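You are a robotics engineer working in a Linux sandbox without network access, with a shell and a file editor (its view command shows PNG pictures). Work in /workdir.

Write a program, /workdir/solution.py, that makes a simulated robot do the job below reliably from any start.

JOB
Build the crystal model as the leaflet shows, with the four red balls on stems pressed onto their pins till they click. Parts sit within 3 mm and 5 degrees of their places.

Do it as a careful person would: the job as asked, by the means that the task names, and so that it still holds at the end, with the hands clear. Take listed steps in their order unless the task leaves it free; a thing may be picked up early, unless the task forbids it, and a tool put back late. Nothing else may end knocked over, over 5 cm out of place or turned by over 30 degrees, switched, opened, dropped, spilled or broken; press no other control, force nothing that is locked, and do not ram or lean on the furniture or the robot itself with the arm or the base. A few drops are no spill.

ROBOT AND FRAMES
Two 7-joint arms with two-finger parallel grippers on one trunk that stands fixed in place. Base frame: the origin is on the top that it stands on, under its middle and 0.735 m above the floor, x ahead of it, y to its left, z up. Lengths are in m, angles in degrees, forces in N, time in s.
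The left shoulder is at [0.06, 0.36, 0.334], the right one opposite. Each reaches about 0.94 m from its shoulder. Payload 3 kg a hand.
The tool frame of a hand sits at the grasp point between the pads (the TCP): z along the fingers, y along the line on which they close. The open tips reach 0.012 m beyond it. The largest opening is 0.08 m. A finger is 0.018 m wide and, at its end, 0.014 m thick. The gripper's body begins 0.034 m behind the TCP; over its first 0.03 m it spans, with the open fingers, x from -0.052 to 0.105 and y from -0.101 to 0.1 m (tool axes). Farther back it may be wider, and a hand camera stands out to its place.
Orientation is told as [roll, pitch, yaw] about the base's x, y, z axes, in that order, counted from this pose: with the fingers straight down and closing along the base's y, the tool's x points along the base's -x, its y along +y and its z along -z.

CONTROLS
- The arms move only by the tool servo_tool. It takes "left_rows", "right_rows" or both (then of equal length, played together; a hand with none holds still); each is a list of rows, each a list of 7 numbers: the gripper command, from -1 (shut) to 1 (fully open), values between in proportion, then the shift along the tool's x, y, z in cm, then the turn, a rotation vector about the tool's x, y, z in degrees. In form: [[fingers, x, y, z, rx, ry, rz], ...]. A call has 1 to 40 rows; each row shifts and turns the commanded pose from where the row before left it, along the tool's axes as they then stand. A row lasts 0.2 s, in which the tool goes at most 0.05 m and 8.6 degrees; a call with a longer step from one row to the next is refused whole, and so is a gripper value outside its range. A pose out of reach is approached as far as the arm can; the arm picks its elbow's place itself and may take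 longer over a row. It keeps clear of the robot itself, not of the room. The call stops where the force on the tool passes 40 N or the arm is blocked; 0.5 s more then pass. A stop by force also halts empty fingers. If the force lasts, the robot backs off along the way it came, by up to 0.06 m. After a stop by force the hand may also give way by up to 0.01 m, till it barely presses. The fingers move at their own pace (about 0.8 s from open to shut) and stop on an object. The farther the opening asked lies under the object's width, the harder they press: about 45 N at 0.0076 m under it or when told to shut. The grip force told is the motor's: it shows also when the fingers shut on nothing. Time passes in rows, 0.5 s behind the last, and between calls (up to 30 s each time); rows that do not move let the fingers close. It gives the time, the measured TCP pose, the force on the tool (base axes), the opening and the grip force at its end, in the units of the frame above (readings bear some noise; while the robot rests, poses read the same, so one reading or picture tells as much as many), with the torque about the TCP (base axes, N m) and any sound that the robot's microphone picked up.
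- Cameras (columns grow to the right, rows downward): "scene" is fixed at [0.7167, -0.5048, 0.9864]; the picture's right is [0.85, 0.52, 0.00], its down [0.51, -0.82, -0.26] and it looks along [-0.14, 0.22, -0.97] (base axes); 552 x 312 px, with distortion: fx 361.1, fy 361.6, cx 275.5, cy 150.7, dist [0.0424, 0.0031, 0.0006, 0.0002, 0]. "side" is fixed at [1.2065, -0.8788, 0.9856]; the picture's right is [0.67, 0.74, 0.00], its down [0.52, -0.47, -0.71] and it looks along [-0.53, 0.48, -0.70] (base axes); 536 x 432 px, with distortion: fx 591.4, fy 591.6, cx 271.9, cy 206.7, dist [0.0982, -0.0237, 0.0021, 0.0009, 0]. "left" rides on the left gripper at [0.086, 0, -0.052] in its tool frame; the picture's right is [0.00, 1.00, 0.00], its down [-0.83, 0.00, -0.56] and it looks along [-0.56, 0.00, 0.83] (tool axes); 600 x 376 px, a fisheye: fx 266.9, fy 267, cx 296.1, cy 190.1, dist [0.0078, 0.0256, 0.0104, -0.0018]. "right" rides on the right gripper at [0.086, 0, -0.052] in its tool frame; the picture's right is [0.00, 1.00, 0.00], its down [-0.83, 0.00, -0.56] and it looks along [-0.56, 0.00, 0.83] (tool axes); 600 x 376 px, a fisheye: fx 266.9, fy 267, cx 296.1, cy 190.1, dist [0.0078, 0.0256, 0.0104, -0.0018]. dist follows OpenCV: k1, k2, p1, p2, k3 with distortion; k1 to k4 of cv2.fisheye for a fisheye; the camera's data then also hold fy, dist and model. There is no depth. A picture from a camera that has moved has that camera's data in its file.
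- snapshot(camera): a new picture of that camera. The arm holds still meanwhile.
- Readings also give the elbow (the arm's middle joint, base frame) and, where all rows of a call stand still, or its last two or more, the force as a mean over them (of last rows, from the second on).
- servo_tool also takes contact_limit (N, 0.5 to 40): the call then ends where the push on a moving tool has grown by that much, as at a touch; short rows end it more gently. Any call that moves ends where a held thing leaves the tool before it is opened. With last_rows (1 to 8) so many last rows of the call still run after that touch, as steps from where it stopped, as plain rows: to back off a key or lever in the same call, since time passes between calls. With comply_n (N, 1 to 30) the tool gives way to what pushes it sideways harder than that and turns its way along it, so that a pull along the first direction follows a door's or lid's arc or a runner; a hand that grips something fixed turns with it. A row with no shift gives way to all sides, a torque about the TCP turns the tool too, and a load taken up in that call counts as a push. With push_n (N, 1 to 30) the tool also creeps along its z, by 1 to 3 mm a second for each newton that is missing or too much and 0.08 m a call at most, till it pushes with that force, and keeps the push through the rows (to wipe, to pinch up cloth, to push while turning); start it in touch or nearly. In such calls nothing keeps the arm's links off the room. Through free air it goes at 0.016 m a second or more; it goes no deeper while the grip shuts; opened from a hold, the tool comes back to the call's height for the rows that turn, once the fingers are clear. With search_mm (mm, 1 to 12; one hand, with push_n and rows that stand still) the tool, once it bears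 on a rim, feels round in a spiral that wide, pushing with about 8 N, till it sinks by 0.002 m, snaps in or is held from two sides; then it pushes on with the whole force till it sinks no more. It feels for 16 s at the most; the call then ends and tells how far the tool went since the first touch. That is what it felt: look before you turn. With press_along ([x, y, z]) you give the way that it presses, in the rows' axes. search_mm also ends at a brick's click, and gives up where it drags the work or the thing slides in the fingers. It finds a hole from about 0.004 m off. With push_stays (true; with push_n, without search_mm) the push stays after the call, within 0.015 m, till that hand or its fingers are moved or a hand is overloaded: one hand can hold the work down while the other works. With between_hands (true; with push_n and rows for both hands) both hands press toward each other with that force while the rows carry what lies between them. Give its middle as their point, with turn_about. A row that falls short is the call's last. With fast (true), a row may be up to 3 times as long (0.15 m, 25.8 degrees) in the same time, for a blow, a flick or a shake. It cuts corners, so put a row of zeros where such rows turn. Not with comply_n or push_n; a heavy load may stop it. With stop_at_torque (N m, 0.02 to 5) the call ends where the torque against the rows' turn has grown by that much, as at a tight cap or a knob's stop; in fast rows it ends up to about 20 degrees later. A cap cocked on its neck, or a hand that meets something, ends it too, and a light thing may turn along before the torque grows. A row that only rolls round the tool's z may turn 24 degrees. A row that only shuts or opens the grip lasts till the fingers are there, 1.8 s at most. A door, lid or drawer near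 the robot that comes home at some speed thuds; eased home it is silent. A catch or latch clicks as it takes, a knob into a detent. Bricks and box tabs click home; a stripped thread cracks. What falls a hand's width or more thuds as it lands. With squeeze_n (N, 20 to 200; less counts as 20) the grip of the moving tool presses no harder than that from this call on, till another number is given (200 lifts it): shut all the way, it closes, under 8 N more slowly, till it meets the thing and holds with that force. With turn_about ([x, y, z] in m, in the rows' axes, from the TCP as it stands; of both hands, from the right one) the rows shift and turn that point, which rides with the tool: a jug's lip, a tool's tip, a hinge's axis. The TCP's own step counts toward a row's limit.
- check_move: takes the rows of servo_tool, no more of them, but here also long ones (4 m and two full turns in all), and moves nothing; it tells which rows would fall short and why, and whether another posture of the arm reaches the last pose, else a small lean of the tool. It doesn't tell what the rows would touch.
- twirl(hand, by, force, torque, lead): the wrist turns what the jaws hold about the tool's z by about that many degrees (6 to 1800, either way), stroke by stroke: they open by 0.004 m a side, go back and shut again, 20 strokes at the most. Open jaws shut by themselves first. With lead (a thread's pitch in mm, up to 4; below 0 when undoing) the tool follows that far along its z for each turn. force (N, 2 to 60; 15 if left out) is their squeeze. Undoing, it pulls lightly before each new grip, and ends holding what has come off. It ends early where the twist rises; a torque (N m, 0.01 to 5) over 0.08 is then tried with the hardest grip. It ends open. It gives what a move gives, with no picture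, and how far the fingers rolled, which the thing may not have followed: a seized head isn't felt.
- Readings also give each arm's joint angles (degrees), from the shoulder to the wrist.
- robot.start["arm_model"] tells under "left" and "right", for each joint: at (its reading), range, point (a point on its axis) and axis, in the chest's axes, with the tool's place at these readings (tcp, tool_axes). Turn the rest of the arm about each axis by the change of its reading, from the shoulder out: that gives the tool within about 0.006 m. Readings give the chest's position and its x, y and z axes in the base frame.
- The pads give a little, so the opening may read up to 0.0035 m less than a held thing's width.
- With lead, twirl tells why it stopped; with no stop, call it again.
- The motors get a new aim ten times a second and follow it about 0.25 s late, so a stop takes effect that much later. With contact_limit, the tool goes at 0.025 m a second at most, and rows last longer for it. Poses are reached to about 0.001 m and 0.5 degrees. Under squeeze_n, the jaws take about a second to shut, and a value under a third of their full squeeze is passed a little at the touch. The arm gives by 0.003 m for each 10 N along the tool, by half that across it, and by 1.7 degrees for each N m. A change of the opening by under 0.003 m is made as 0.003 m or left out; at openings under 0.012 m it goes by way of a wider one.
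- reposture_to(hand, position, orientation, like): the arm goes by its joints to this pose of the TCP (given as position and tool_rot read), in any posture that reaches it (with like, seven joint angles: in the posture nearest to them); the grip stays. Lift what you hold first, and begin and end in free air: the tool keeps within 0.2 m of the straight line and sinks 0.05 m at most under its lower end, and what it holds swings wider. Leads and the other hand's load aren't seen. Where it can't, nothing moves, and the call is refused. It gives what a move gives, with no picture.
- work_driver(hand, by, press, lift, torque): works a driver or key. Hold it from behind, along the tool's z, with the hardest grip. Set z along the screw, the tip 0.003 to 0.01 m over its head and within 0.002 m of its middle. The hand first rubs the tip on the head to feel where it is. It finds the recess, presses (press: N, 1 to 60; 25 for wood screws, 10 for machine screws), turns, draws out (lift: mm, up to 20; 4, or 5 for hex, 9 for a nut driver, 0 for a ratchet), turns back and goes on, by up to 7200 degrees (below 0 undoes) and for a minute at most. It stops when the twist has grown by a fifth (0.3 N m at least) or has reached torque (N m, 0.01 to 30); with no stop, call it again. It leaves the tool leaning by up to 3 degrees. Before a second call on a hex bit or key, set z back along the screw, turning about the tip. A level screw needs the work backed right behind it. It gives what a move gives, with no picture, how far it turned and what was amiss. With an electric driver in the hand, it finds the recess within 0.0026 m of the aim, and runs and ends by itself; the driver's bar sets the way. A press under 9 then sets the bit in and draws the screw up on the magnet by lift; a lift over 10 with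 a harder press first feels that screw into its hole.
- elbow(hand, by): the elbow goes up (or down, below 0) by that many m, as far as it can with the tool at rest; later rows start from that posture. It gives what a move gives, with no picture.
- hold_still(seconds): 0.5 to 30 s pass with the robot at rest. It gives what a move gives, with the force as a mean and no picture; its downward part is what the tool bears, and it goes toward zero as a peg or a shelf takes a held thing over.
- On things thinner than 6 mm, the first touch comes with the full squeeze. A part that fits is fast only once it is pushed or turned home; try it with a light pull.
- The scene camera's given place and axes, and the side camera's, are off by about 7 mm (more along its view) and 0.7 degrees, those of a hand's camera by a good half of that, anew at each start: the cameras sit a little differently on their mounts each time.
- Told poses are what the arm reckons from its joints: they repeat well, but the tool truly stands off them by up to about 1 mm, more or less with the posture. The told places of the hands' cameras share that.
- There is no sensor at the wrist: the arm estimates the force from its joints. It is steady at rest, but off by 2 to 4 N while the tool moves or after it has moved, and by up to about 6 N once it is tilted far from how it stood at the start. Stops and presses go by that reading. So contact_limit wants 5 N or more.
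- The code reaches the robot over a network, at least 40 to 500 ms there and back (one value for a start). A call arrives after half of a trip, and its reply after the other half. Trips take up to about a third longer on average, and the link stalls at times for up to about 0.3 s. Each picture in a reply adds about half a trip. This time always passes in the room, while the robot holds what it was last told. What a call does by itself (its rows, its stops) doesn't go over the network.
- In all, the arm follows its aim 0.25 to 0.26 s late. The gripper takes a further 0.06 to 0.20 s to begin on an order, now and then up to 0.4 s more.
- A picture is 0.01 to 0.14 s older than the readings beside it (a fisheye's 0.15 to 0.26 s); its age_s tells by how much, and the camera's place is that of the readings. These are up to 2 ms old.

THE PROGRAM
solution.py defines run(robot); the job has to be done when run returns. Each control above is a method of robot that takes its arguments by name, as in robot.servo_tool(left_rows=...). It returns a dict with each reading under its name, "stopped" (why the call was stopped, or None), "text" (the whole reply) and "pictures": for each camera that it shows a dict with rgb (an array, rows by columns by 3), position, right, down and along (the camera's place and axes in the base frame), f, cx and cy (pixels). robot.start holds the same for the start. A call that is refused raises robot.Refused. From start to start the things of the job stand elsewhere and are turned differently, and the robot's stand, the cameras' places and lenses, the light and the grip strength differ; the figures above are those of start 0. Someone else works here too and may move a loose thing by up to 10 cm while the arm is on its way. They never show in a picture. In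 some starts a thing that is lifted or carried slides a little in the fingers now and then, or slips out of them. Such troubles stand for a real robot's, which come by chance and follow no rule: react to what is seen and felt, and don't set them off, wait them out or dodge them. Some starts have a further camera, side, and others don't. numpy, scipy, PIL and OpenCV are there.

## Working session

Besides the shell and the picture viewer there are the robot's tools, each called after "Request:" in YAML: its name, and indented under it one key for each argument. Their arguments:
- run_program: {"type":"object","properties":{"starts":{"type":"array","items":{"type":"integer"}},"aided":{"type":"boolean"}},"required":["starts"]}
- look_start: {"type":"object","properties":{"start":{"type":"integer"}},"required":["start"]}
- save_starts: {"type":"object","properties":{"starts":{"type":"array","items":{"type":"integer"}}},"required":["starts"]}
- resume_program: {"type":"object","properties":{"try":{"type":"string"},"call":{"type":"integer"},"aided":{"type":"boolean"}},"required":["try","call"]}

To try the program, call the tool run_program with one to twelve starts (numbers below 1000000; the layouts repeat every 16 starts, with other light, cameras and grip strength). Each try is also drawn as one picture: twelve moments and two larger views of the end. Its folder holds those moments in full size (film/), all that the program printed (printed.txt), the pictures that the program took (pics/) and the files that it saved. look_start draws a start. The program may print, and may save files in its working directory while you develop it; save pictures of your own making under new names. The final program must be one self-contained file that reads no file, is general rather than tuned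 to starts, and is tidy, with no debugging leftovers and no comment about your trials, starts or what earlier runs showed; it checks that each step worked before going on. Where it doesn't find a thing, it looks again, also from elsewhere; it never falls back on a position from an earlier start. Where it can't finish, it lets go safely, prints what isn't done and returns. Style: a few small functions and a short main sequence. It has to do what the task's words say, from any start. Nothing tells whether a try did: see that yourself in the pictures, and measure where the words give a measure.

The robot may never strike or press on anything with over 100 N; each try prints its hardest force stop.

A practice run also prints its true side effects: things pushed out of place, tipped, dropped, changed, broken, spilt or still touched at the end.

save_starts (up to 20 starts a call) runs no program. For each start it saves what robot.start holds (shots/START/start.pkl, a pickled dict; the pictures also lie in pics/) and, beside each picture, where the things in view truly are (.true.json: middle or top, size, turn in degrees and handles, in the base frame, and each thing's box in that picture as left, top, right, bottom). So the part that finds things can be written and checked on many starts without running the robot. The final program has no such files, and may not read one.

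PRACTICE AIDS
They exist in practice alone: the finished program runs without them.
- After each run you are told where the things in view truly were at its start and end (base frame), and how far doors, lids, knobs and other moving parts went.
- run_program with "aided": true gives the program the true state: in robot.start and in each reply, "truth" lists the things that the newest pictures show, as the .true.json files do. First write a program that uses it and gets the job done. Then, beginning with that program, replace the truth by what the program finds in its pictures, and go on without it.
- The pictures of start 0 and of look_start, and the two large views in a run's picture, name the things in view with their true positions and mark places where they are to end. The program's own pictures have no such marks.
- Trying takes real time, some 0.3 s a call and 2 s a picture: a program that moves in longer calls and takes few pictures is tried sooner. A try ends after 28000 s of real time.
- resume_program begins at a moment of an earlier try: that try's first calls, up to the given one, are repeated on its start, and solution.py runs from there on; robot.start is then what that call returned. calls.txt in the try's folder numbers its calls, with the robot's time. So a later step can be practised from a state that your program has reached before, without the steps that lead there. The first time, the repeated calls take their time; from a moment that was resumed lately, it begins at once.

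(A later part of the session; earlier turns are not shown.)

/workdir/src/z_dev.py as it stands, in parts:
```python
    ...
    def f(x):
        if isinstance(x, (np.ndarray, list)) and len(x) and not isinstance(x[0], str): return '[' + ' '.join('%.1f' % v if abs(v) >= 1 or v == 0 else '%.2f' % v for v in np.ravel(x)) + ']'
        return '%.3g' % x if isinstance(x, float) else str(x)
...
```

Request:
run_program:
  starts: [100,101,102,103,104,105,106,107,108,109]

```text
start 100: the program ran to its end; ended at 728 s after 389 calls; force stops 0; side effects: none; picture: runs/016_start100/film.png
truly, at the start (base frame, m): strontium ball middle [0.705, -0.329, 0.027], turned -3.0 degrees; spacer tube middle [0.204, -0.291, 0.044], turned -8.0 degrees; strontium ball middle [0.709, -0.257, 0.027], turned -3.0 degrees; strontium ball middle [0.777, -0.332, 0.027], turned -3.0 degrees; spacer tube middle [0.252, -0.298, 0.044], turned -8.0 degrees; strontium ball middle [0.781, -0.261, 0.027], turned -3.0 degrees; strontium ball middle [0.849, -0.336, 0.027], turned -3.0 degrees; spacer tube middle [0.349, -0.311, 0.044], turned -8.0 degrees; strontium ball middle [0.853, -0.264, 0.027], turned -3.0 degrees; strontium ball middle [0.921, -0.34, 0.027], turned -3.0 degrees; spacer tube middle [0.398, -0.318, 0.044], turned -8.0 degrees; strontium ball middle [0.925, -0.268, 0.027], turned -3.0 degrees; oxygen ball middle [0.713, -0.185, 0.022], turned -3.0 degrees; oxygen ball middle [0.785, -0.189, 0.022], turned -3.0 degrees; titanium ball middle [0.301, -0.305, 0.049], turned -8.0 degrees; oxygen stem middle [0.218, -0.212, 0.053], turned 82.0 degrees
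truly, at the end (base frame, m): strontium ball middle [0.495, -0.185, 0.041], turned 24.0 degrees; spacer tube middle [0.605, -0.295, 0.096], turned -6.0 degrees; strontium ball middle [0.605, -0.185, 0.041], turned 18.0 degrees; strontium ball middle [0.496, -0.294, 0.041], turned 9.0 degrees; spacer tube middle [0.495, -0.295, 0.096], turned 20.0 degrees; strontium ball middle [0.606, -0.295, 0.041], turned 21.0 degrees; strontium ball middle [0.849, -0.336, 0.027], turned -3.0 degrees; spacer tube middle [0.605, -0.185, 0.096], turned 13.0 degrees; strontium ball middle [0.853, -0.264, 0.027], turned -3.0 degrees; strontium ball middle [0.921, -0.34, 0.027], turned -3.0 degrees; spacer tube middle [0.495, -0.184, 0.096], turned 45.0 degrees; strontium ball middle [0.924, -0.268, 0.027], turned -3.0 degrees; oxygen ball middle [0.55, -0.239, 0.041], turned -1.0 degrees; oxygen ball middle [0.784, -0.189, 0.022], turned -3.0 degrees; titanium ball middle [0.55, -0.24, 0.096], turned 10.0 degrees; oxygen stem middle [0.55, -0.295, 0.067], turned -51.0 degrees
Starting afresh, since the red ball on a stem is not in the fingers.
Starting afresh, since the spacer tube is not in the fingers.

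start 101: the program ran to its end; ended at 1441 s after 603 calls; force stops 0; side effects: none; picture: runs/016_start101/film.png
truly, at the start (base frame, m): strontium ball middle [0.713, -0.361, 0.027], turned -6.0 degrees; spacer tube middle [0.168, -0.361, 0.044], turned 1.0 degrees; strontium ball middle [0.721, -0.29, 0.027], turned -6.0 degrees; strontium ball middle [0.785, -0.369, 0.027], turned -6.0 degrees; spacer tube middle [0.217, -0.36, 0.044], turned 1.0 degrees; strontium ball middle [0.793, -0.297, 0.027], turned -6.0 degrees; strontium ball middle [0.856, -0.377, 0.027], turned -6.0 degrees; spacer tube middle [0.315, -0.358, 0.044], turned 1.0 degrees; strontium ball middle [0.864, -0.305, 0.027], turned -6.0 degrees; strontium ball middle [0.928, -0.384, 0.027], turned -6.0 degrees; spacer tube middle [0.364, -0.357, 0.044], turned 1.0 degrees; strontium ball middle [0.936, -0.313, 0.027], turned -6.0 degrees; oxygen ball middle [0.729, -0.218, 0.022], turned -6.0 degrees; oxygen ball middle [0.8, -0.226, 0.022], turned -6.0 degrees; titanium ball middle [0.266, -0.359, 0.049], turned 1.0 degrees; oxygen stem middle [0.17, -0.28, 0.053], turned 91.0 degrees
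truly, at the end (base frame, m): strontium ball middle [0.495, -0.185, 0.041], turned 8.0 degrees; spacer tube middle [0.495, -0.294, 0.096], turned -89.0 degrees; strontium ball middle [0.605, -0.185, 0.041], turned 3.0 degrees; strontium ball middle [0.495, -0.294, 0.041], turned 9.0 degrees; spacer tube middle [0.605, -0.185, 0.096], turned 47.0 degrees; strontium ball middle [0.605, -0.295, 0.041], turned 4.0 degrees; strontium ball middle [0.856, -0.377, 0.027], turned -6.0 degrees; spacer tube middle [0.514, -0.244, 0.029], turned -36.0 degrees; strontium ball middle [0.864, -0.305, 0.027], turned -6.0 degrees; strontium ball middle [0.928, -0.384, 0.027], turned -6.0 degrees; spacer tube middle [0.494, -0.185, 0.096], turned 15.0 degrees; strontium ball middle [0.936, -0.313, 0.027], turned -6.0 degrees; oxygen ball middle [0.551, -0.24, 0.041], turned 25.0 degrees; oxygen ball middle [0.8, -0.226, 0.022], turned -6.0 degrees; titanium ball middle [0.551, -0.24, 0.096], turned 14.0 degrees; oxygen stem middle [0.55, -0.295, 0.067], turned -51.0 degrees
Starting afresh, since the red ball on a stem is not in the fingers.
Starting afresh, since the red ball on a stem has to be gripped another way.
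Starting afresh, since the spacer tube is not in the fingers.
Starting afresh, since no spacer tube is where the hand can take it.
Starting afresh, since no spacer tube is where the hand can take it.
Starting afresh, since no spacer tube is where the hand can take it.
Starting afresh, since no spacer tube is where the hand can take it.
Starting afresh, since no spacer tube is where the hand can take it.
Starting afresh, since no spacer tube is where the hand can take it.
Starting afresh, since no spacer tube is where the hand can take it.
Not done, since no spacer tube is where the hand can take it. Still to go on: spacer tube, red ball, green ball, green ball, green ball, green ball

start 102: the program ran to its end; ended at 923 s after 443 calls; force stops 0; side effects: none; picture: runs/016_start102/film.png
truly, at the start (base frame, m): strontium ball middle [0.699, -0.315, 0.027], turned -21.0 degrees; spacer tube middle [0.225, -0.349, 0.044], turned 28.0 degrees; strontium ball middle [0.724, -0.248, 0.027], turned -21.0 degrees; strontium ball middle [0.766, -0.341, 0.027], turned -21.0 degrees; spacer tube middle [0.269, -0.326, 0.044], turned 28.0 degrees; strontium ball middle [0.792, -0.273, 0.027], turned -21.0 degrees; strontium ball middle [0.833, -0.366, 0.027], turned -21.0 degrees; spacer tube middle [0.356, -0.281, 0.044], turned 28.0 degrees; strontium ball middle [0.859, -0.299, 0.027], turned -21.0 degrees; strontium ball middle [0.901, -0.392, 0.027], turned -21.0 degrees; spacer tube middle [0.399, -0.259, 0.044], turned 28.0 degrees; strontium ball middle [0.926, -0.324, 0.027], turned -21.0 degrees; oxygen ball middle [0.75, -0.18, 0.022], turned -21.0 degrees; oxygen ball middle [0.817, -0.206, 0.022], turned -21.0 degrees;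 titanium ball middle [0.312, -0.304, 0.049], turned 28.0 degrees; oxygen stem middle [0.191, -0.277, 0.053], turned 118.0 degrees
truly, at the end (base frame, m): strontium ball middle [0.495, -0.185, 0.041], turned 4.0 degrees; spacer tube middle [0.605, -0.295, 0.096], turned 51.0 degrees; strontium ball middle [0.606, -0.185, 0.041], turned 3.0 degrees; strontium ball middle [0.496, -0.294, 0.041], turned 8.0 degrees; spacer tube middle [0.495, -0.295, 0.096], turned 33.0 degrees; strontium ball middle [0.606, -0.295, 0.041], turned 4.0 degrees; strontium ball middle [0.834, -0.367, 0.027], turned -21.0 degrees; spacer tube middle [0.605, -0.185, 0.096], turned 63.0 degrees; strontium ball middle [0.859, -0.299, 0.027], turned -21.0 degrees; strontium ball middle [0.902, -0.392, 0.027], turned -21.0 degrees; spacer tube middle [0.495, -0.185, 0.096], turned 54.0 degrees; strontium ball middle [0.927, -0.325, 0.027], turned -21.0 degrees; oxygen ball middle [0.551, -0.24, 0.041], turned -4.0 degrees; oxygen ball middle [0.817, -0.207, 0.022], turned -21.0 degrees; titanium ball middle [0.55, -0.24, 0.096], turned 59.0 degrees; oxygen stem middle [0.55, -0.295, 0.067], turned -19.0 degrees
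Starting afresh, since the green ball is not in the fingers.
Starting afresh, since the blue ball is not in the fingers.
Starting afresh, since the red ball on a stem is not in the fingers.
Starting afresh, since the spacer tube is not in the fingers.

start 103: the program ran to its end; ended at 1086 s after 489 calls; force stops 0; side effects: cm spacer3 is still touched; picture: runs/016_start103/film.png
truly, at the start (base frame, m): strontium ball middle [0.72, -0.294, 0.027], turned -2.0 degrees; spacer tube middle [0.168, -0.322, 0.044], turned -6.0 degrees; strontium ball middle [0.723, -0.222, 0.027], turned -2.0 degrees; strontium ball middle [0.792, -0.296, 0.027], turned -2.0 degrees; spacer tube middle [0.217, -0.326, 0.044], turned -6.0 degrees; strontium ball middle [0.795, -0.224, 0.027], turned -2.0 degrees; strontium ball middle [0.864, -0.298, 0.027], turned -2.0 degrees; spacer tube middle [0.315, -0.336, 0.044], turned -6.0 degrees; strontium ball middle [0.867, -0.226, 0.027], turned -2.0 degrees; strontium ball middle [0.936, -0.301, 0.027], turned -2.0 degrees; spacer tube middle [0.363, -0.34, 0.044], turned -6.0 degrees; strontium ball middle [0.939, -0.229, 0.027], turned -2.0 degrees; oxygen ball middle [0.725, -0.15, 0.022], turned -2.0 degrees; oxygen ball middle [0.797, -0.152, 0.022], turned -2.0 degrees; titanium ball middle [0.266, -0.331, 0.049], turned -6.0 degrees; oxygen stem middle [0.179, -0.242, 0.053], turned 84.0 degrees
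truly, at the end (base frame, m): strontium ball middle [0.495, -0.184, 0.041], turned 7.0 degrees; spacer tube middle [0.495, -0.294, 0.096], turned -116.0 degrees; strontium ball middle [0.606, -0.184, 0.041], turned 16.0 degrees; strontium ball middle [0.495, -0.295, 0.041], turned 7.0 degrees; spacer tube middle [0.605, -0.185, 0.096], turned 43.0 degrees; strontium ball middle [0.605, -0.295, 0.041], turned 18.0 degrees; strontium ball middle [0.864, -0.298, 0.027], turned -2.0 degrees; spacer tube middle [0.495, -0.185, 0.096], turned 4.0 degrees; strontium ball middle [0.867, -0.226, 0.027], turned -2.0 degrees; strontium ball middle [0.936, -0.301, 0.027], turned -2.0 degrees; spacer tube middle [0.604, -0.293, 0.228], turned 34.0 degrees; strontium ball middle [0.939, -0.229, 0.027], turned -2.0 degrees; oxygen ball middle [0.55, -0.239, 0.041], turned 10.0 degrees; oxygen ball middle [0.797, -0.152, 0.022], turned -2.0 degrees; titanium ball middle [0.55, -0.239, 0.096], turned 55.0 degrees; oxygen stem middle [0.55, -0.295, 0.067], turned 73.0 degrees
Starting afresh, since the red ball on a stem is not in the fingers.
Starting afresh, since the spacer tube is not in the fingers.
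Starting afresh, since the arm did not get where it was sent (out of reach).
Starting afresh, since the arm did not get where it was sent (out of reach).
Starting afresh, since there is no room to put the spacer tube down.
Starting afresh, since the arm did not get where it was sent (out of reach).
Starting afresh, since there is no room to put the spacer tube down.
Starting afresh, since the arm did not get where it was sent (out of reach).
Starting afresh, since there is no room to put the spacer tube down.
Not done, since the arm did not get where it was sent (out of reach). Still to go on: spacer tube, red ball, green ball, green ball, green ball, green ball
Starting afresh, since there is no room to put the spacer tube down.
Starting afresh, since there is no room to put the spacer tube down.
The hand is not clear, since there is no room to put the spacer tube down.

start 104: the program ran to its end; ended at 1197 s after 536 calls; force stops 0; side effects: none; picture: runs/016_start104/film.png
truly, at the start (base frame, m): strontium ball middle [0.722, -0.36, 0.027], turned 11.0 degrees; spacer tube middle [0.219, -0.245, 0.044], turned 6.0 degrees; strontium ball middle [0.708, -0.29, 0.027], turned 11.0 degrees; strontium ball middle [0.792, -0.346, 0.027], turned 11.0 degrees; spacer tube middle [0.268, -0.241, 0.044], turned 6.0 degrees; strontium ball middle [0.778, -0.276, 0.027], turned 11.0 degrees; strontium ball middle [0.863, -0.332, 0.027], turned 11.0 degrees; spacer tube middle [0.365, -0.231, 0.044], turned 6.0 degrees; strontium ball middle [0.849, -0.262, 0.027], turned 11.0 degrees; strontium ball middle [0.934, -0.318, 0.027], turned 11.0 degrees; spacer tube middle [0.414, -0.227, 0.044], turned 6.0 degrees; strontium ball middle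 [0.919, -0.247, 0.027], turned 11.0 degrees; oxygen ball middle [0.694, -0.219, 0.022], turned 11.0 degrees; oxygen ball middle [0.764, -0.205, 0.022], turned 11.0 degrees; titanium ball middle [0.316, -0.236, 0.049], turned 6.0 degrees; oxygen stem middle [0.214, -0.166, 0.053], turned 96.0 degrees
truly, at the end (base frame, m): strontium ball middle [0.495, -0.185, 0.041], turned 27.0 degrees; spacer tube middle [0.495, -0.295, 0.096], turned 15.0 degrees; strontium ball middle [0.605, -0.184, 0.041], turned 20.0 degrees; strontium ball middle [0.606, -0.294, 0.041], turned 26.0 degrees; spacer tube middle [0.605, -0.185, 0.096], turned 21.0 degrees; strontium ball middle [0.495, -0.294, 0.041], turned 19.0 degrees; strontium ball middle [0.863, -0.332, 0.027], turned 11.0 degrees; spacer tube middle [0.495, -0.185, 0.096], turned 28.0 degrees; strontium ball middle [0.849, -0.261, 0.027], turned 11.0 degrees; strontium ball middle [0.933, -0.318, 0.027], turned 11.0 degrees; spacer tube middle [0.444, -0.217, 0.025], turned 65.0 degrees; strontium ball middle [0.919, -0.247, 0.027], turned 11.0 degrees; oxygen ball middle [0.55, -0.24, 0.041], turned -17.0 degrees; oxygen ball middle [0.764, -0.205, 0.022], turned 11.0 degrees; titanium ball middle [0.55, -0.24, 0.096], turned 40.0 degrees; oxygen stem middle [0.55, -0.295, 0.067], turned -16.0 degrees
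Starting afresh, since the red ball on a stem is not in the fingers.
Starting afresh, since the spacer tube is not in the fingers.
Starting afresh, since no spacer tube is where the hand can take it.
Starting afresh, since no spacer tube is where the hand can take it.
Starting afresh, since no spacer tube is where the hand can take it.
Starting afresh, since no spacer tube is where the hand can take it.
Starting afresh, since no spacer tube is where the hand can take it.
Starting afresh, since no spacer tube is where the hand can take it.
Starting afresh, since no spacer tube is where the hand can take it.
Not done, since no spacer tube is where the hand can take it. Still to go on: spacer tube, red ball, green ball, green ball, green ball, green ball

start 105: the program ran to its end; ended at 901 s after 415 calls; force stops 0; side effects: none; picture: runs/016_start105/film.png
truly, at the start (base frame, m): strontium ball middle [0.722, -0.396, 0.027], turned 4.0 degrees; spacer tube middle [0.176, -0.263, 0.044], turned -24.0 degrees; strontium ball middle [0.717, -0.324, 0.027], turned 4.0 degrees; strontium ball middle [0.793, -0.391, 0.027], turned 4.0 degrees; spacer tube middle [0.221, -0.283, 0.044], turned -24.0 degrees; strontium ball middle [0.789, -0.32, 0.027], turned 4.0 degrees; strontium ball middle [0.865, -0.387, 0.027], turned 4.0 degrees; spacer tube middle [0.31, -0.322, 0.044], turned -24.0 degrees; strontium ball middle [0.86, -0.315, 0.027], turned 4.0 degrees; strontium ball middle [0.937, -0.382, 0.027], turned 4.0 degrees; spacer tube middle [0.355, -0.342, 0.044], turned -24.0 degrees; strontium ball middle [0.932, -0.31, 0.027], turned 4.0 degrees; oxygen ball middle [0.712, -0.253, 0.022], turned 4.0 degrees; oxygen ball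 middle [0.784, -0.248, 0.022], turned 4.0 degrees; titanium ball middle [0.266, -0.302, 0.049], turned -24.0 degrees; oxygen stem middle [0.211, -0.191, 0.053], turned 66.0 degrees
truly, at the end (base frame, m): strontium ball middle [0.606, -0.184, 0.041], turned 23.0 degrees; spacer tube middle [0.176, -0.263, 0.044], turned -24.0 degrees; strontium ball middle [0.495, -0.184, 0.041], turned 16.0 degrees; strontium ball middle [0.606, -0.295, 0.041], turned 23.0 degrees; spacer tube middle [0.221, -0.283, 0.044], turned -24.0 degrees; strontium ball middle [0.495, -0.294, 0.041], turned 17.0 degrees; strontium ball middle [0.865, -0.387, 0.027], turned 4.0 degrees; spacer tube middle [0.31, -0.322, 0.044], turned -24.0 degrees; strontium ball middle [0.86, -0.315, 0.027], turned 4.0 degrees; strontium ball middle [0.937, -0.382, 0.027], turned 4.0 degrees; spacer tube middle [0.355, -0.342, 0.044], turned -24.0 degrees; strontium ball middle [0.932, -0.31, 0.027], turned 4.0 degrees; oxygen ball middle [0.712, -0.253, 0.022], turned 4.0 degrees; oxygen ball middle [0.551, -0.239, 0.041], turned 42.0 degrees; titanium ball middle [0.55, -0.24, 0.096], turned -22.0 degrees; oxygen stem middle [0.605, -0.24, 0.067], turned 33.0 degrees
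Starting afresh, since the red ball on a stem is not in the fingers.
Starting afresh, since no red ball on a stem is where the hand can take it.
Starting afresh, since no red ball on a stem is where the hand can take it.
Starting afresh, since no red ball on a stem is where the hand can take it.
Starting afresh, since no red ball on a stem is where the hand can take it.
Starting afresh, since no red ball on a stem is where the hand can take it.
Starting afresh, since no red ball on a stem is where the hand can take it.
Starting afresh, since no red ball on a stem is where the hand can take it.
Not done, since no red ball on a stem is where the hand can take it. Still to go on: red ball on a stem, spacer tube, spacer tube, spacer tube, spacer tube, red ball, green ball, green ball, green ball, green ball

start 106: the program ran to its end; ended at 912 s after 459 calls; force stops 0; side effects: cm low1 on the floor; picture: runs/016_start106/film.png
truly, at the start (base frame, m): strontium ball middle [0.7, -0.373, 0.027], turned 2.0 degrees; spacer tube middle [0.17, -0.274, 0.044], turned -25.0 degrees; strontium ball middle [0.698, -0.301, 0.027], turned 2.0 degrees; strontium ball middle [0.772, -0.37, 0.027], turned 2.0 degrees; spacer tube middle [0.214, -0.295, 0.044], turned -25.0 degrees; strontium ball middle [0.77, -0.298, 0.027], turned 2.0 degrees; strontium ball middle [0.844, -0.367, 0.027], turned 2.0 degrees; spacer tube middle [0.303, -0.336, 0.044], turned -25.0 degrees; strontium ball middle [0.842, -0.295, 0.027], turned 2.0 degrees; strontium ball middle [0.916, -0.365, 0.027], turned 2.0 degrees; spacer tube middle [0.347, -0.357, 0.044], turned -25.0 degrees; strontium ball middle [0.914, -0.293, 0.027], turned 2.0 degrees; oxygen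 ball middle [0.695, -0.229, 0.022], turned 2.0 degrees; oxygen ball middle [0.767, -0.226, 0.022], turned 2.0 degrees; titanium ball middle [0.258, -0.316, 0.049], turned -25.0 degrees; oxygen stem middle [0.206, -0.203, 0.053], turned 65.0 degrees
truly, at the end (base frame, m): strontium ball middle [0.495, -0.295, 0.041], turned 19.0 degrees; spacer tube middle [0.605, -0.295, 0.096], turned 58.0 degrees; strontium ball middle [0.495, -0.185, 0.041], turned 12.0 degrees; strontium ball middle [1.236, -1.008, -0.716], turned -28.0 degrees; spacer tube middle [0.495, -0.295, 0.096], turned 24.0 degrees; strontium ball middle [0.605, -0.185, 0.041], turned 12.0 degrees; strontium ball middle [0.605, -0.295, 0.041], turned 18.0 degrees; spacer tube middle [0.606, -0.185, 0.096], turned 2.0 degrees; strontium ball middle [0.842, -0.295, 0.027], turned 2.0 degrees; strontium ball middle [0.916, -0.365, 0.027], turned 2.0 degrees; spacer tube middle [0.495, -0.185, 0.096], turned 4.0 degrees; strontium ball middle [0.914, -0.293, 0.027], turned 2.0 degrees; oxygen ball middle [0.695, -0.229, 0.022], turned 2.0 degrees; oxygen ball middle [0.55, -0.239, 0.041], turned 26.0 degrees; titanium ball middle [0.551, -0.24, 0.096], turned -23.0 degrees; oxygen stem middle [0.55, -0.295, 0.067], turned -73.0 degrees
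Starting afresh, since the green ball is not in the fingers.
Starting afresh, since the red ball on a stem is not in the fingers.
Starting afresh, since the spacer tube is not in the fingers.
Starting afresh, since the arm did not get where it was sent (out of reach).

start 107: the program ran to its end; ended at 840 s after 378 calls; force stops 0; side effects: none; picture: runs/016_start107/film.png
truly, at the start (base frame, m): strontium ball middle [0.72, -0.326, 0.027], turned 8.0 degrees; spacer tube middle [0.199, -0.3, 0.044], turned 23.0 degrees; strontium ball middle [0.709, -0.255, 0.027], turned 8.0 degrees; strontium ball middle [0.791, -0.316, 0.027], turned 8.0 degrees; spacer tube middle [0.244, -0.281, 0.044], turned 23.0 degrees; strontium ball middle [0.781, -0.245, 0.027], turned 8.0 degrees; strontium ball middle [0.862, -0.306, 0.027], turned 8.0 degrees; spacer tube middle [0.334, -0.243, 0.044], turned 23.0 degrees; strontium ball middle [0.852, -0.234, 0.027], turned 8.0 degrees; strontium ball middle [0.933, -0.295, 0.027], turned 8.0 degrees; spacer tube middle [0.38, -0.224, 0.044], turned 23.0 degrees; strontium ball middle [0.923, -0.224, 0.027], turned 8.0 degrees; oxygen ball middle [0.699, -0.183, 0.022], turned 8.0 degrees; oxygen ball middle [0.77, -0.173, 0.022], turned 8.0 degrees; titanium ball middle [0.289, -0.262, 0.049], turned 23.0 degrees; oxygen stem middle [0.171, -0.225, 0.053], turned 113.0 degrees
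truly, at the end (base frame, m): strontium ball middle [0.495, -0.185, 0.041], turned 23.0 degrees; spacer tube middle [0.606, -0.295, 0.096], turned 31.0 degrees; strontium ball middle [0.605, -0.185, 0.041], turned 27.0 degrees; strontium ball middle [0.606, -0.295, 0.041], turned 23.0 degrees; spacer tube middle [0.495, -0.295, 0.096], turned 39.0 degrees; strontium ball middle [0.495, -0.294, 0.041], turned 14.0 degrees; strontium ball middle [0.862, -0.306, 0.027], turned 8.0 degrees; spacer tube middle [0.605, -0.185, 0.096], turned 22.0 degrees; strontium ball middle [0.852, -0.234, 0.027], turned 8.0 degrees; strontium ball middle [0.933, -0.295, 0.027], turned 8.0 degrees; spacer tube middle [0.495, -0.185, 0.096], turned 47.0 degrees; strontium ball middle [0.923, -0.224, 0.027], turned 8.0 degrees; oxygen ball middle [0.55, -0.24, 0.041], turned 24.0 degrees; oxygen ball middle [0.77, -0.173, 0.022], turned 8.0 degrees; titanium ball middle [0.55, -0.24, 0.096], turned 24.0 degrees; oxygen stem middle [0.55, -0.295, 0.067], turned -28.0 degrees
Starting afresh, since the red ball on a stem is not in the fingers.
Starting afresh, since the arm did not get where it was sent (out of reach).
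Starting afresh, since the spacer tube is not in the fingers.

start 108: the program ran to its end; ended at 896 s after 444 calls; force stops 0; side effects: none; picture: runs/016_start108/film.png
truly, at the start (base frame, m): strontium ball middle [0.717, -0.313, 0.027], turned -20.0 degrees; spacer tube middle [0.193, -0.278, 0.044], turned -26.0 degrees; strontium ball middle [0.742, -0.246, 0.027], turned -20.0 degrees; strontium ball middle [0.785, -0.338, 0.027], turned -20.0 degrees; spacer tube middle [0.237, -0.3, 0.044], turned -26.0 degrees; strontium ball middle [0.809, -0.27, 0.027], turned -20.0 degrees; strontium ball middle [0.852, -0.363, 0.027], turned -20.0 degrees; spacer tube middle [0.325, -0.342, 0.044], turned -26.0 degrees; strontium ball middle [0.877, -0.295, 0.027], turned -20.0 degrees; strontium ball middle [0.92, -0.387, 0.027], turned -20.0 degrees; spacer tube middle [0.37, -0.363, 0.044], turned -26.0 degrees; strontium ball middle [0.945, -0.319, 0.027], turned -20.0 degrees; oxygen ball middle [0.766, -0.178, 0.022], turned -20.0 degrees; oxygen ball middle [0.834, -0.203, 0.022], turned -20.0 degrees; titanium ball middle [0.281, -0.321, 0.049], turned -26.0 degrees; oxygen stem middle [0.23, -0.207, 0.053], turned 64.0 degrees
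truly, at the end (base frame, m): strontium ball middle [0.496, -0.185, 0.041], turned 4.0 degrees; spacer tube middle [0.495, -0.296, 0.096], turned 11.0 degrees; strontium ball middle [0.605, -0.185, 0.041], turned 16.0 degrees; strontium ball middle [0.495, -0.294, 0.041], turned 8.0 degrees; spacer tube middle [0.605, -0.184, 0.096], turned 17.0 degrees; strontium ball middle [0.605, -0.295, 0.041], turned 3.0 degrees; strontium ball middle [0.852, -0.363, 0.027], turned -20.0 degrees; spacer tube middle [0.495, -0.185, 0.096], turned -13.0 degrees; strontium ball middle [0.877, -0.295, 0.027], turned -20.0 degrees; strontium ball middle [0.92, -0.387, 0.027], turned -20.0 degrees; spacer tube middle [0.605, -0.294, 0.096], turned 103.0 degrees; strontium ball middle [0.945, -0.319, 0.027], turned -20.0 degrees; oxygen ball middle [0.551, -0.239, 0.041], turned -4.0 degrees; oxygen ball middle [0.834, -0.203, 0.022], turned -20.0 degrees; titanium ball middle [0.55, -0.24, 0.096], turned -19.0 degrees; oxygen stem middle [0.55, -0.295, 0.067], turned -68.0 degrees
Starting afresh, since the red ball on a stem is not in the fingers.
Starting afresh, since the spacer tube is not in the fingers.
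Starting afresh, since the arm did not get where it was sent (out of reach).
Starting afresh, since the arm did not get where it was sent (out of reach).
Starting afresh, since the arm did not get where it was sent (out of reach).
Starting afresh, since the spacer tube is not in the fingers.

start 109: the program ran to its end; ended at 758 s after 406 calls; force stops 0; side effects: none; picture: runs/016_start109/film.png
truly, at the start (base frame, m): strontium ball middle [0.691, -0.382, 0.027], turned 2.0 degrees; spacer tube middle [0.211, -0.268, 0.044], turned -2.0 degrees; strontium ball middle [0.688, -0.31, 0.027], turned 2.0 degrees; strontium ball middle [0.762, -0.38, 0.027], turned 2.0 degrees; spacer tube middle [0.26, -0.27, 0.044], turned -2.0 degrees; strontium ball middle [0.76, -0.308, 0.027], turned 2.0 degrees; strontium ball middle [0.834, -0.377, 0.027], turned 2.0 degrees; spacer tube middle [0.358, -0.273, 0.044], turned -2.0 degrees; strontium ball middle [0.832, -0.305, 0.027], turned 2.0 degrees; strontium ball middle [0.906, -0.374, 0.027], turned 2.0 degrees; spacer tube middle [0.407, -0.274, 0.044], turned -2.0 degrees; strontium ball middle [0.904, -0.302, 0.027], turned 2.0 degrees; oxygen ball middle [0.685, -0.238, 0.022], turned 2.0 degrees; oxygen ball middle [0.757, -0.236, 0.022], turned 2.0 degrees; titanium ball middle [0.309, -0.271, 0.049], turned -2.0 degrees; oxygen stem middle [0.217, -0.188, 0.053], turned 88.0 degrees
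truly, at the end (base frame, m): strontium ball middle [0.605, -0.294, 0.041], turned 21.0 degrees; spacer tube middle [0.605, -0.295, 0.096], turned 7.0 degrees; strontium ball middle [0.494, -0.184, 0.041], turned 24.0 degrees; strontium ball middle [0.495, -0.295, 0.041], turned 21.0 degrees; spacer tube middle [0.495, -0.295, 0.096], turned 1.0 degrees; strontium ball middle [0.605, -0.185, 0.041], turned 12.0 degrees; strontium ball middle [0.834, -0.377, 0.027], turned 2.0 degrees; spacer tube middle [0.605, -0.184, 0.096], turned 11.0 degrees; strontium ball middle [0.832, -0.305, 0.027], turned 2.0 degrees; strontium ball middle [0.906, -0.374, 0.027], turned 2.0 degrees; spacer tube middle [0.495, -0.185, 0.096], turned 9.0 degrees; strontium ball middle [0.904, -0.302, 0.027], turned 2.0 degrees; oxygen ball middle [0.685, -0.238, 0.022], turned 2.0 degrees; oxygen ball middle [0.55, -0.24, 0.041], turned 26.0 degrees; titanium ball middle [0.55, -0.24, 0.096], turned -43.0 degrees; oxygen stem middle [0.55, -0.295, 0.067], turned -34.0 degrees
Starting afresh, since the blue ball is not in the fingers.
Starting afresh, since the red ball on a stem is not in the fingers.
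Starting afresh, since the spacer tube is not in the fingers.
```

```bash
cd /workdir; for s in 103 106 107 108; do echo "=== $s"; grep -E "DROP|setback|^  plan .*\] *$|^  plan .*\[[-0-9. ]*\]$|^  setting|parking|side \[|^    move|^==|survey|route" runs/016_start$s/log.txt | awk '/^==/{h=$0;p=0;buf="";next} {buf=buf "\n" $0} /setback/{if(!p)print h; p=1} p{printf "%s",buf; buf=""}' | grep -v "None thud\|None snap\|force on the tool\|None None \[.*\] \[.*\] *$^" | cut -c1-210 | head -34; echo; done
```

```text
=== 103
== 9 red ball on a stem Post(x=0.0, y=-0.055, tip=0.034) t 392

  setting 4.21 -90 0.096
  ! DROP 9 [357.4 -139.3 210.8]
    move [550.6 -294.4 264.1] [-90.0 50.0 0.00] miss [-193.2 155.1 -53.3] [111.6 -0.20 0.20] test drop None [-0.20 -0.20 0.80] [35.8 10.8 -4.0 125.0 8.6 93.6 6.7]
  ! setback: the red ball on a stem is not in the fingers
  ! survey 9 10 False
  setting 3.04 45 0.096
    move [551.1 -293.5 93.1] [45.1 -0.08 0.69] miss [0.69 0.44 4.2] [0.04 -0.02 0.01] None None [0.30 -0.80 10.3] [25.3 17.1 -16.3 137.6 12.0 26.8 -46.2]
    move [551.1 -293.5 91.1] [45.1 -0.08 0.69] miss [0.69 0.04 6.2] [0.04 -0.12 0.11] None None [-0.30 0.40 14.6] [25.1 17.1 -16.2 137.6 12.2 26.7 -46.5]

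  setting 1.67 60.1 0.147
  ! DROP 10 [362.9 -340.4 234.3]
    move [495.3 -184.2 249.2] [60.1 11.2 0.31] miss [-132.4 -156.2 -14.9] [-11.7 -1.2 -0.31] test drop None [2.0 -1.3 -1.0] [6.8 -32.0 0.10 164.0 -7.9 55.9 -36.7]
  ! setback: the spacer tube is not in the fingers
  ! survey 10 9 False
  setting 1.53 60 0.142== 13 spacer tube Post(x=0.055, y=-0.055, tip=0.17) t 717

  plan spacer tube [338.7 -273.5 14.9] [5.9 11.0 0.00] short 8.19 cost 29.4 room 4.27 [-0.98 -0.10 -0.16]
  setting 3 -45 0.147
    move [611.0 -299.6 244.5] [-45.0 109.9 -1.4] miss [0.28 0.99 0.30] [181.0 -39.8 180.9] None None [-1.5 -0.50 2.2] [-11.5 64.0 -0.10 63.9 66.0 147.0 49.8]
  ! setback: the arm did not get where it was sent (out of reach)
  ! survey 13 6 True
  setting 3.1 -45 0.147
    move [611.1 -299.8 244.5] [-45.0 109.9 -1.4] miss [-0.62 0.87 -0.30] [179.7 -40.0 179.8] None None [-0.90 0.60 2.2] [-13.8 63.8 3.7 64.6 63.6 145.4 50.1]
  ! setback: the arm did not get where it was sent (out of reach)
  ! setback: there is no room to put the spacer tube down
  ! survey 13 6 True
  setting 3.1 -45 0.147
    move [610.9 -299.7 244.5] [-45.0 109.9 -1.4] miss [-0.61 0.63 -0.80] [180.2 -39.9 180.3] None None [-2.1 0.80 3.2] [-13.7 63.7 3.4 64.8 63.6 145.4 50.0]
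  ! setback: the arm did not get where it was sent (out of reach)
  ! setback: there is no room to put the spacer tube down
  ! survey 13 5 True
  setting 3.1 -45 0.147

=== 106
== 2 green ball Post(x=0.055, y=0.055, tip=0.17) t 126

  setting 3.24 60 0.147
    move [605.5 -185.0 208.8] [60.0 0.32 -0.25] miss [151.7 -169.0 1.7] [-14.6 -0.42 0.25] stopped in row 6 (right hand): the held thing left the tool; thud [0.90 0.60 0.50] [0.70 32.9 -0.20 89.6 0.20 57.4 -45.
  ! setback: the green ball is not in the fingers
  ! survey 2 16 False
  setting 3.22 60 0.147

  ! DROP 7 [322.1 -256.0 109.8]
    move [321.1 -256.8 107.2] [96.6 -0.08 9.9] miss [0.98 0.78 2.6] [0.02 -0.02 -0.12] test drop None [2.1 1.9 11.0] [21.5 -11.3 -0.40 171.0 4.9 29.9 -80.0]
  ! setback: the red ball on a stem is not in the fingers
  ! survey 7 11 False
  setting 3.88 45 0.096
    move [495.1 -240.5 91.6] [44.9 -0.43 10.2] miss [0.60 0.20 5.0] [-0.15 -0.27 -0.13] None None [-1.0 -0.30 13.1] [12.7 12.4 1.4 142.9 17.4 30.6 -46.1]

  setting 1.41 0.0231 0.118
  ! DROP 13 [344.0 -137.7 268.7]
    move [606.4 -295.4 248.8] [0.02 50.4 -0.15] miss [-262.4 157.7 19.9] [37.6 -0.20 0.15] test drop None [1.4 -0.30 2.0] [35.9 5.2 2.0 123.0 0.10 102.0 0.40]
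  ! setback: the spacer tube is not in the fingers
  ! survey 13 5 False
  plan spacer tube [335.7 -164.8 5.6] [200.2 -5.8 0.00] short 8.19 cost 27.3 room 3.77 [0.94 0.34 0.07]
  setting 2.97 -30 0.118
    move [610.6 -298.3 237.8] [-30.0 80.4 -0.54] miss [-0.48 0.04 -0.36] [-1.6 -0.27 -1.7] None None [-0.90 -2.1 2.6] [-9.4 58.7 6.1 56.0 33.2 137.6 35.9]
  ! setback: the arm did not get where it was sent (out of reach)
  ! parking 5.22 [697.4 -271.0 67.8] [-81.5 80.4 -0.54] [-0.00 0.00 1.00]
  ! survey 13 5 False
  setting 1.67 60 0.147

=== 107
== 6 red ball on a stem Post(x=0.0, y=0.055, tip=0.034) t 285

  ! DROP 6 [347.9 -150.8 110.6]
    move [347.0 -151.6 106.9] [51.0 0.08 0.0] miss [0.94 0.79 3.7] [0.02 -0.18 0.0] test drop None [-0.80 -1.6 7.7] [33.6 -3.1 2.5 164.3 0.50 18.7 -15.4]
  ! setback: the red ball on a stem is not in the fingers
    move [520.0 -300.0 330.0] [30.0 0.0 0.0] miss [-0.90 -0.90 -4.0] [0.20 -0.20 -0.10] None None [-0.60 -2.2 0.70] [19.1 -14.4 -11.2 135.2 -3.3 58.8 -20.3]
  ! setback: the arm did not get where it was sent (out of reach)
  ! survey 6 13 False
  setting 3.51 44.9 0.096
    move [551.1 -185.0 91.9] [45.1 0.0 -0.30] miss [0.50 0.50 5.8] [0.0 -0.10 0.10] None None [-2.8 -1.5 12.3] [29.5 19.4 -9.2 133.1 6.2 27.7 -29.8]

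  setting 1.74 60 0.147
  ! DROP 11 [335.4 -243.8 233.7]
    move [605.3 -185.2 249.6] [60.0 10.4 0.15] miss [-269.9 -58.6 -15.9] [-22.1 -0.43 -0.05] test drop None [-0.40 -2.6 -0.80] [24.1 -31.5 0.0 163.2 -2.7 58.0 -12.2]
  ! setback: the spacer tube is not in the fingers
  ! survey 11 8 False
  setting 1.62 59.9 0.147

=== 108
== 7 red ball on a stem Post(x=-0.055, y=0.0, tip=0.034) t 288

  ! DROP 7 [345.8 -261.2 141.8]
    move [345.8 -261.6 142.0] [34.0 -0.18 10.1] miss [0.00 0.41 -0.25] [0.00 0.18 -0.19] test drop None [-0.70 -0.90 -1.4] [18.5 -17.7 -1.5 171.1 17.8 30.8 -32.6]
  ! setback: the red ball on a stem is not in the fingers
  ! survey 7 12 False
  setting 3.9 45 0.096
    move [496.1 -239.2 91.1] [44.9 0.39 9.7] miss [0.56 0.77 5.8] [0.31 -0.19 0.04] None None [-2.0 -1.6 13.5] [12.7 12.6 1.6 142.3 15.4 31.2 -44.5]

  setting 1.76 60 0.147
  ! DROP 10 [395.4 -363.9 269.8]
    move [496.2 -185.2 248.3] [60.0 0.52 0.37] miss [-100.8 -178.7 21.5] [-30.8 -0.62 -0.27] test drop None [0.50 -0.10 -2.0] [0.10 -34.1 -0.90 161.1 -0.40 53.0 -29.5]
  ! setback: the spacer tube is not in the fingers
  ! survey 10 9 False
  setting 1.63 60.1 0.142== 13 spacer tube Post(x=0.055, y=-0.055, tip=0.17) t 698

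  plan spacer tube [433.6 -379.4 11.2] [167.8 0.63 0.00] short 10 cost 43.6 room 4.11 [0.98 -0.21 0.01]
  setting 1.6 30.1 0.118
    route 89 4
    move [615.6 -305.9 246.2] [30.1 89.1 81.5] miss [-0.15 -1.4 0.58] [-9.8 -0.21 -9.7] None None [0.60 -5.2 -0.10] [-13.1 50.2 0.50 75.6 53.3 128.8 39.9]
  ! setback: the arm did not get where it was sent (out of reach)
  ! survey 13 5 True
  setting 1.05 30 0.118
    move [615.9 -305.9 246.2] [30.0 89.1 81.5] miss [0.63 0.10 0.48] [-1.9 -0.11 -1.9] None None [-0.80 -5.7 -1.6] [-8.6 50.7 -5.9 74.9 56.8 131.2 38.5]
  ! setback: the arm did not get where it was sent (out of reach)
  ! parking 9.13 [390.7 -340.5 64.2] [5.9 89.1 81.5] [-0.00 -0.00 1.00]
    move [390.7 -340.5 89.2] [5.9 89.1 81.5] miss [-1.2 0.38 0.38] [3.6 0.09 3.5] None None [-0.20 -4.1 0.70] [-12.0 38.2 -13.6 130.9 54.1 103.6 3.7]
  ! setback: the arm did not get where it was sent (out of reach)
    move [520.0 -300.0 330.0] [30.0 0.0 0.0] miss [-130.5 -39.5 -72.5] [-36.7 89.3 68.9] stopped in row 5 (right hand): the held thing left the tool; thud [1.5 -3.8 0.60] [-10.0 10.1 -18.5 140.4 52.2 111.7 20.4
    move [389.5 -339.5 257.5] [-6.7 89.3 68.9] miss [0.20 0.0 0.0] [7.7 0.0 7.6] None None [-0.50 -4.5 -0.20] [-10.0 10.2 -18.4 140.4 52.3 111.8 20.4]
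  ! setback: the spacer tube is not in the fingers
  ! survey 13 6 False
  setting 1.57 60 0.147
```

```bash
cd /workdir && grep -A22 "DROP" runs/016_start105/log.txt | cut -c1-150 | head -30; grep -A28 "DROP" runs/016_start104/log.txt | grep "lying\|DROP" | head -5; python3 - <<'E'
import glob,cv2,numpy as np
ims=[]
for s,k in ((105,-7),(104,-7),(101,-7)):
    F=sorted(glob.glob(f'/workdir/runs/016_start{s}/pics/*_right.png'),key=lambda f:int(f.split('/')[-1].split('_')[0]))
    ims.append(np.hstack([cv2.imread(F[k]),cv2.imread(F[k+2])]))
cv2.imwrite('/workdir/tmp/m.png',np.vstack(ims))
E
```

```text
  ! DROP 7 [434.5 -225.1 210.1]
    move [494.9 -240.2 263.9] [44.9 -0.29 10.2] miss [-60.4 15.1 -53.8] [30.6 -0.11 -0.20] test drop None [-1.1 1.2 -1.3] [18.8 -10.4 -0.90 148.8 7.2 
  ! setback: the red ball on a stem is not in the fingers
    elbow [68.1 35.7] [27.5 6.9] 4
    elbow [27.5 6.9] [0.80 0.02] 1.7
plate [549.9 -240.1] -0.0595 0.747
    filled 0.0918
   green ball [860.7 -315.5 26.4] [-0.01 0.01 1.00]
   green ball [937.7 -383.1 25.9] [-0.00 0.00 1.00]
   green ball [933.1 -311.0 25.6] [-0.00 0.01 1.00]
   green ball [865.3 -387.7 26.6] [0.01 0.01 1.00]
   red ball on a stem [268.5 -216.4 81.6] [0.0 0.0 1.0]
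   red ball on a stem [210.4 -190.8 81.6] [0.0 0.0 1.0]
     red 1.81 0.342
   red ball [712.4 -253.2 20.4] [-0.02 -0.00 1.00]
     red 0.0415 0.954
   red ball on a stem [387.2 -117.8 13.9] [-0.62 0.79 -0.01]
   tube [356.0 -342.0 80.0] [3.2] 0.705
   tube [311.0 -322.0 80.0] [2.5] 0.779
   tube [222.0 -283.0 80.0] [1.9] 0.8
   tube [177.0 -263.0 80.0] [1.7] 0.647
  ! survey 7 12 False
  plan red ball on a stem [268.5 -216.4 82.0] [-55.4 0.00 -15.0] short 0 cost 9.71 room 8.79 
  ! DROP 6 [403.0 -148.0 141.8]
  ! DROP 10 [455.1 -206.5 269.6]
   lying 0.9921727 [445.9 -217.0 19.3] [0.99 -0.01 0.14] 0.576
   lying 0.7368932 [687.1 -2.4 15.6] [-0.43 0.90 -0.00] 0.242
   lying 0.6771918 [256.1 -239.6 25.3] [-0.98 0.16 -0.13] 0.335
```

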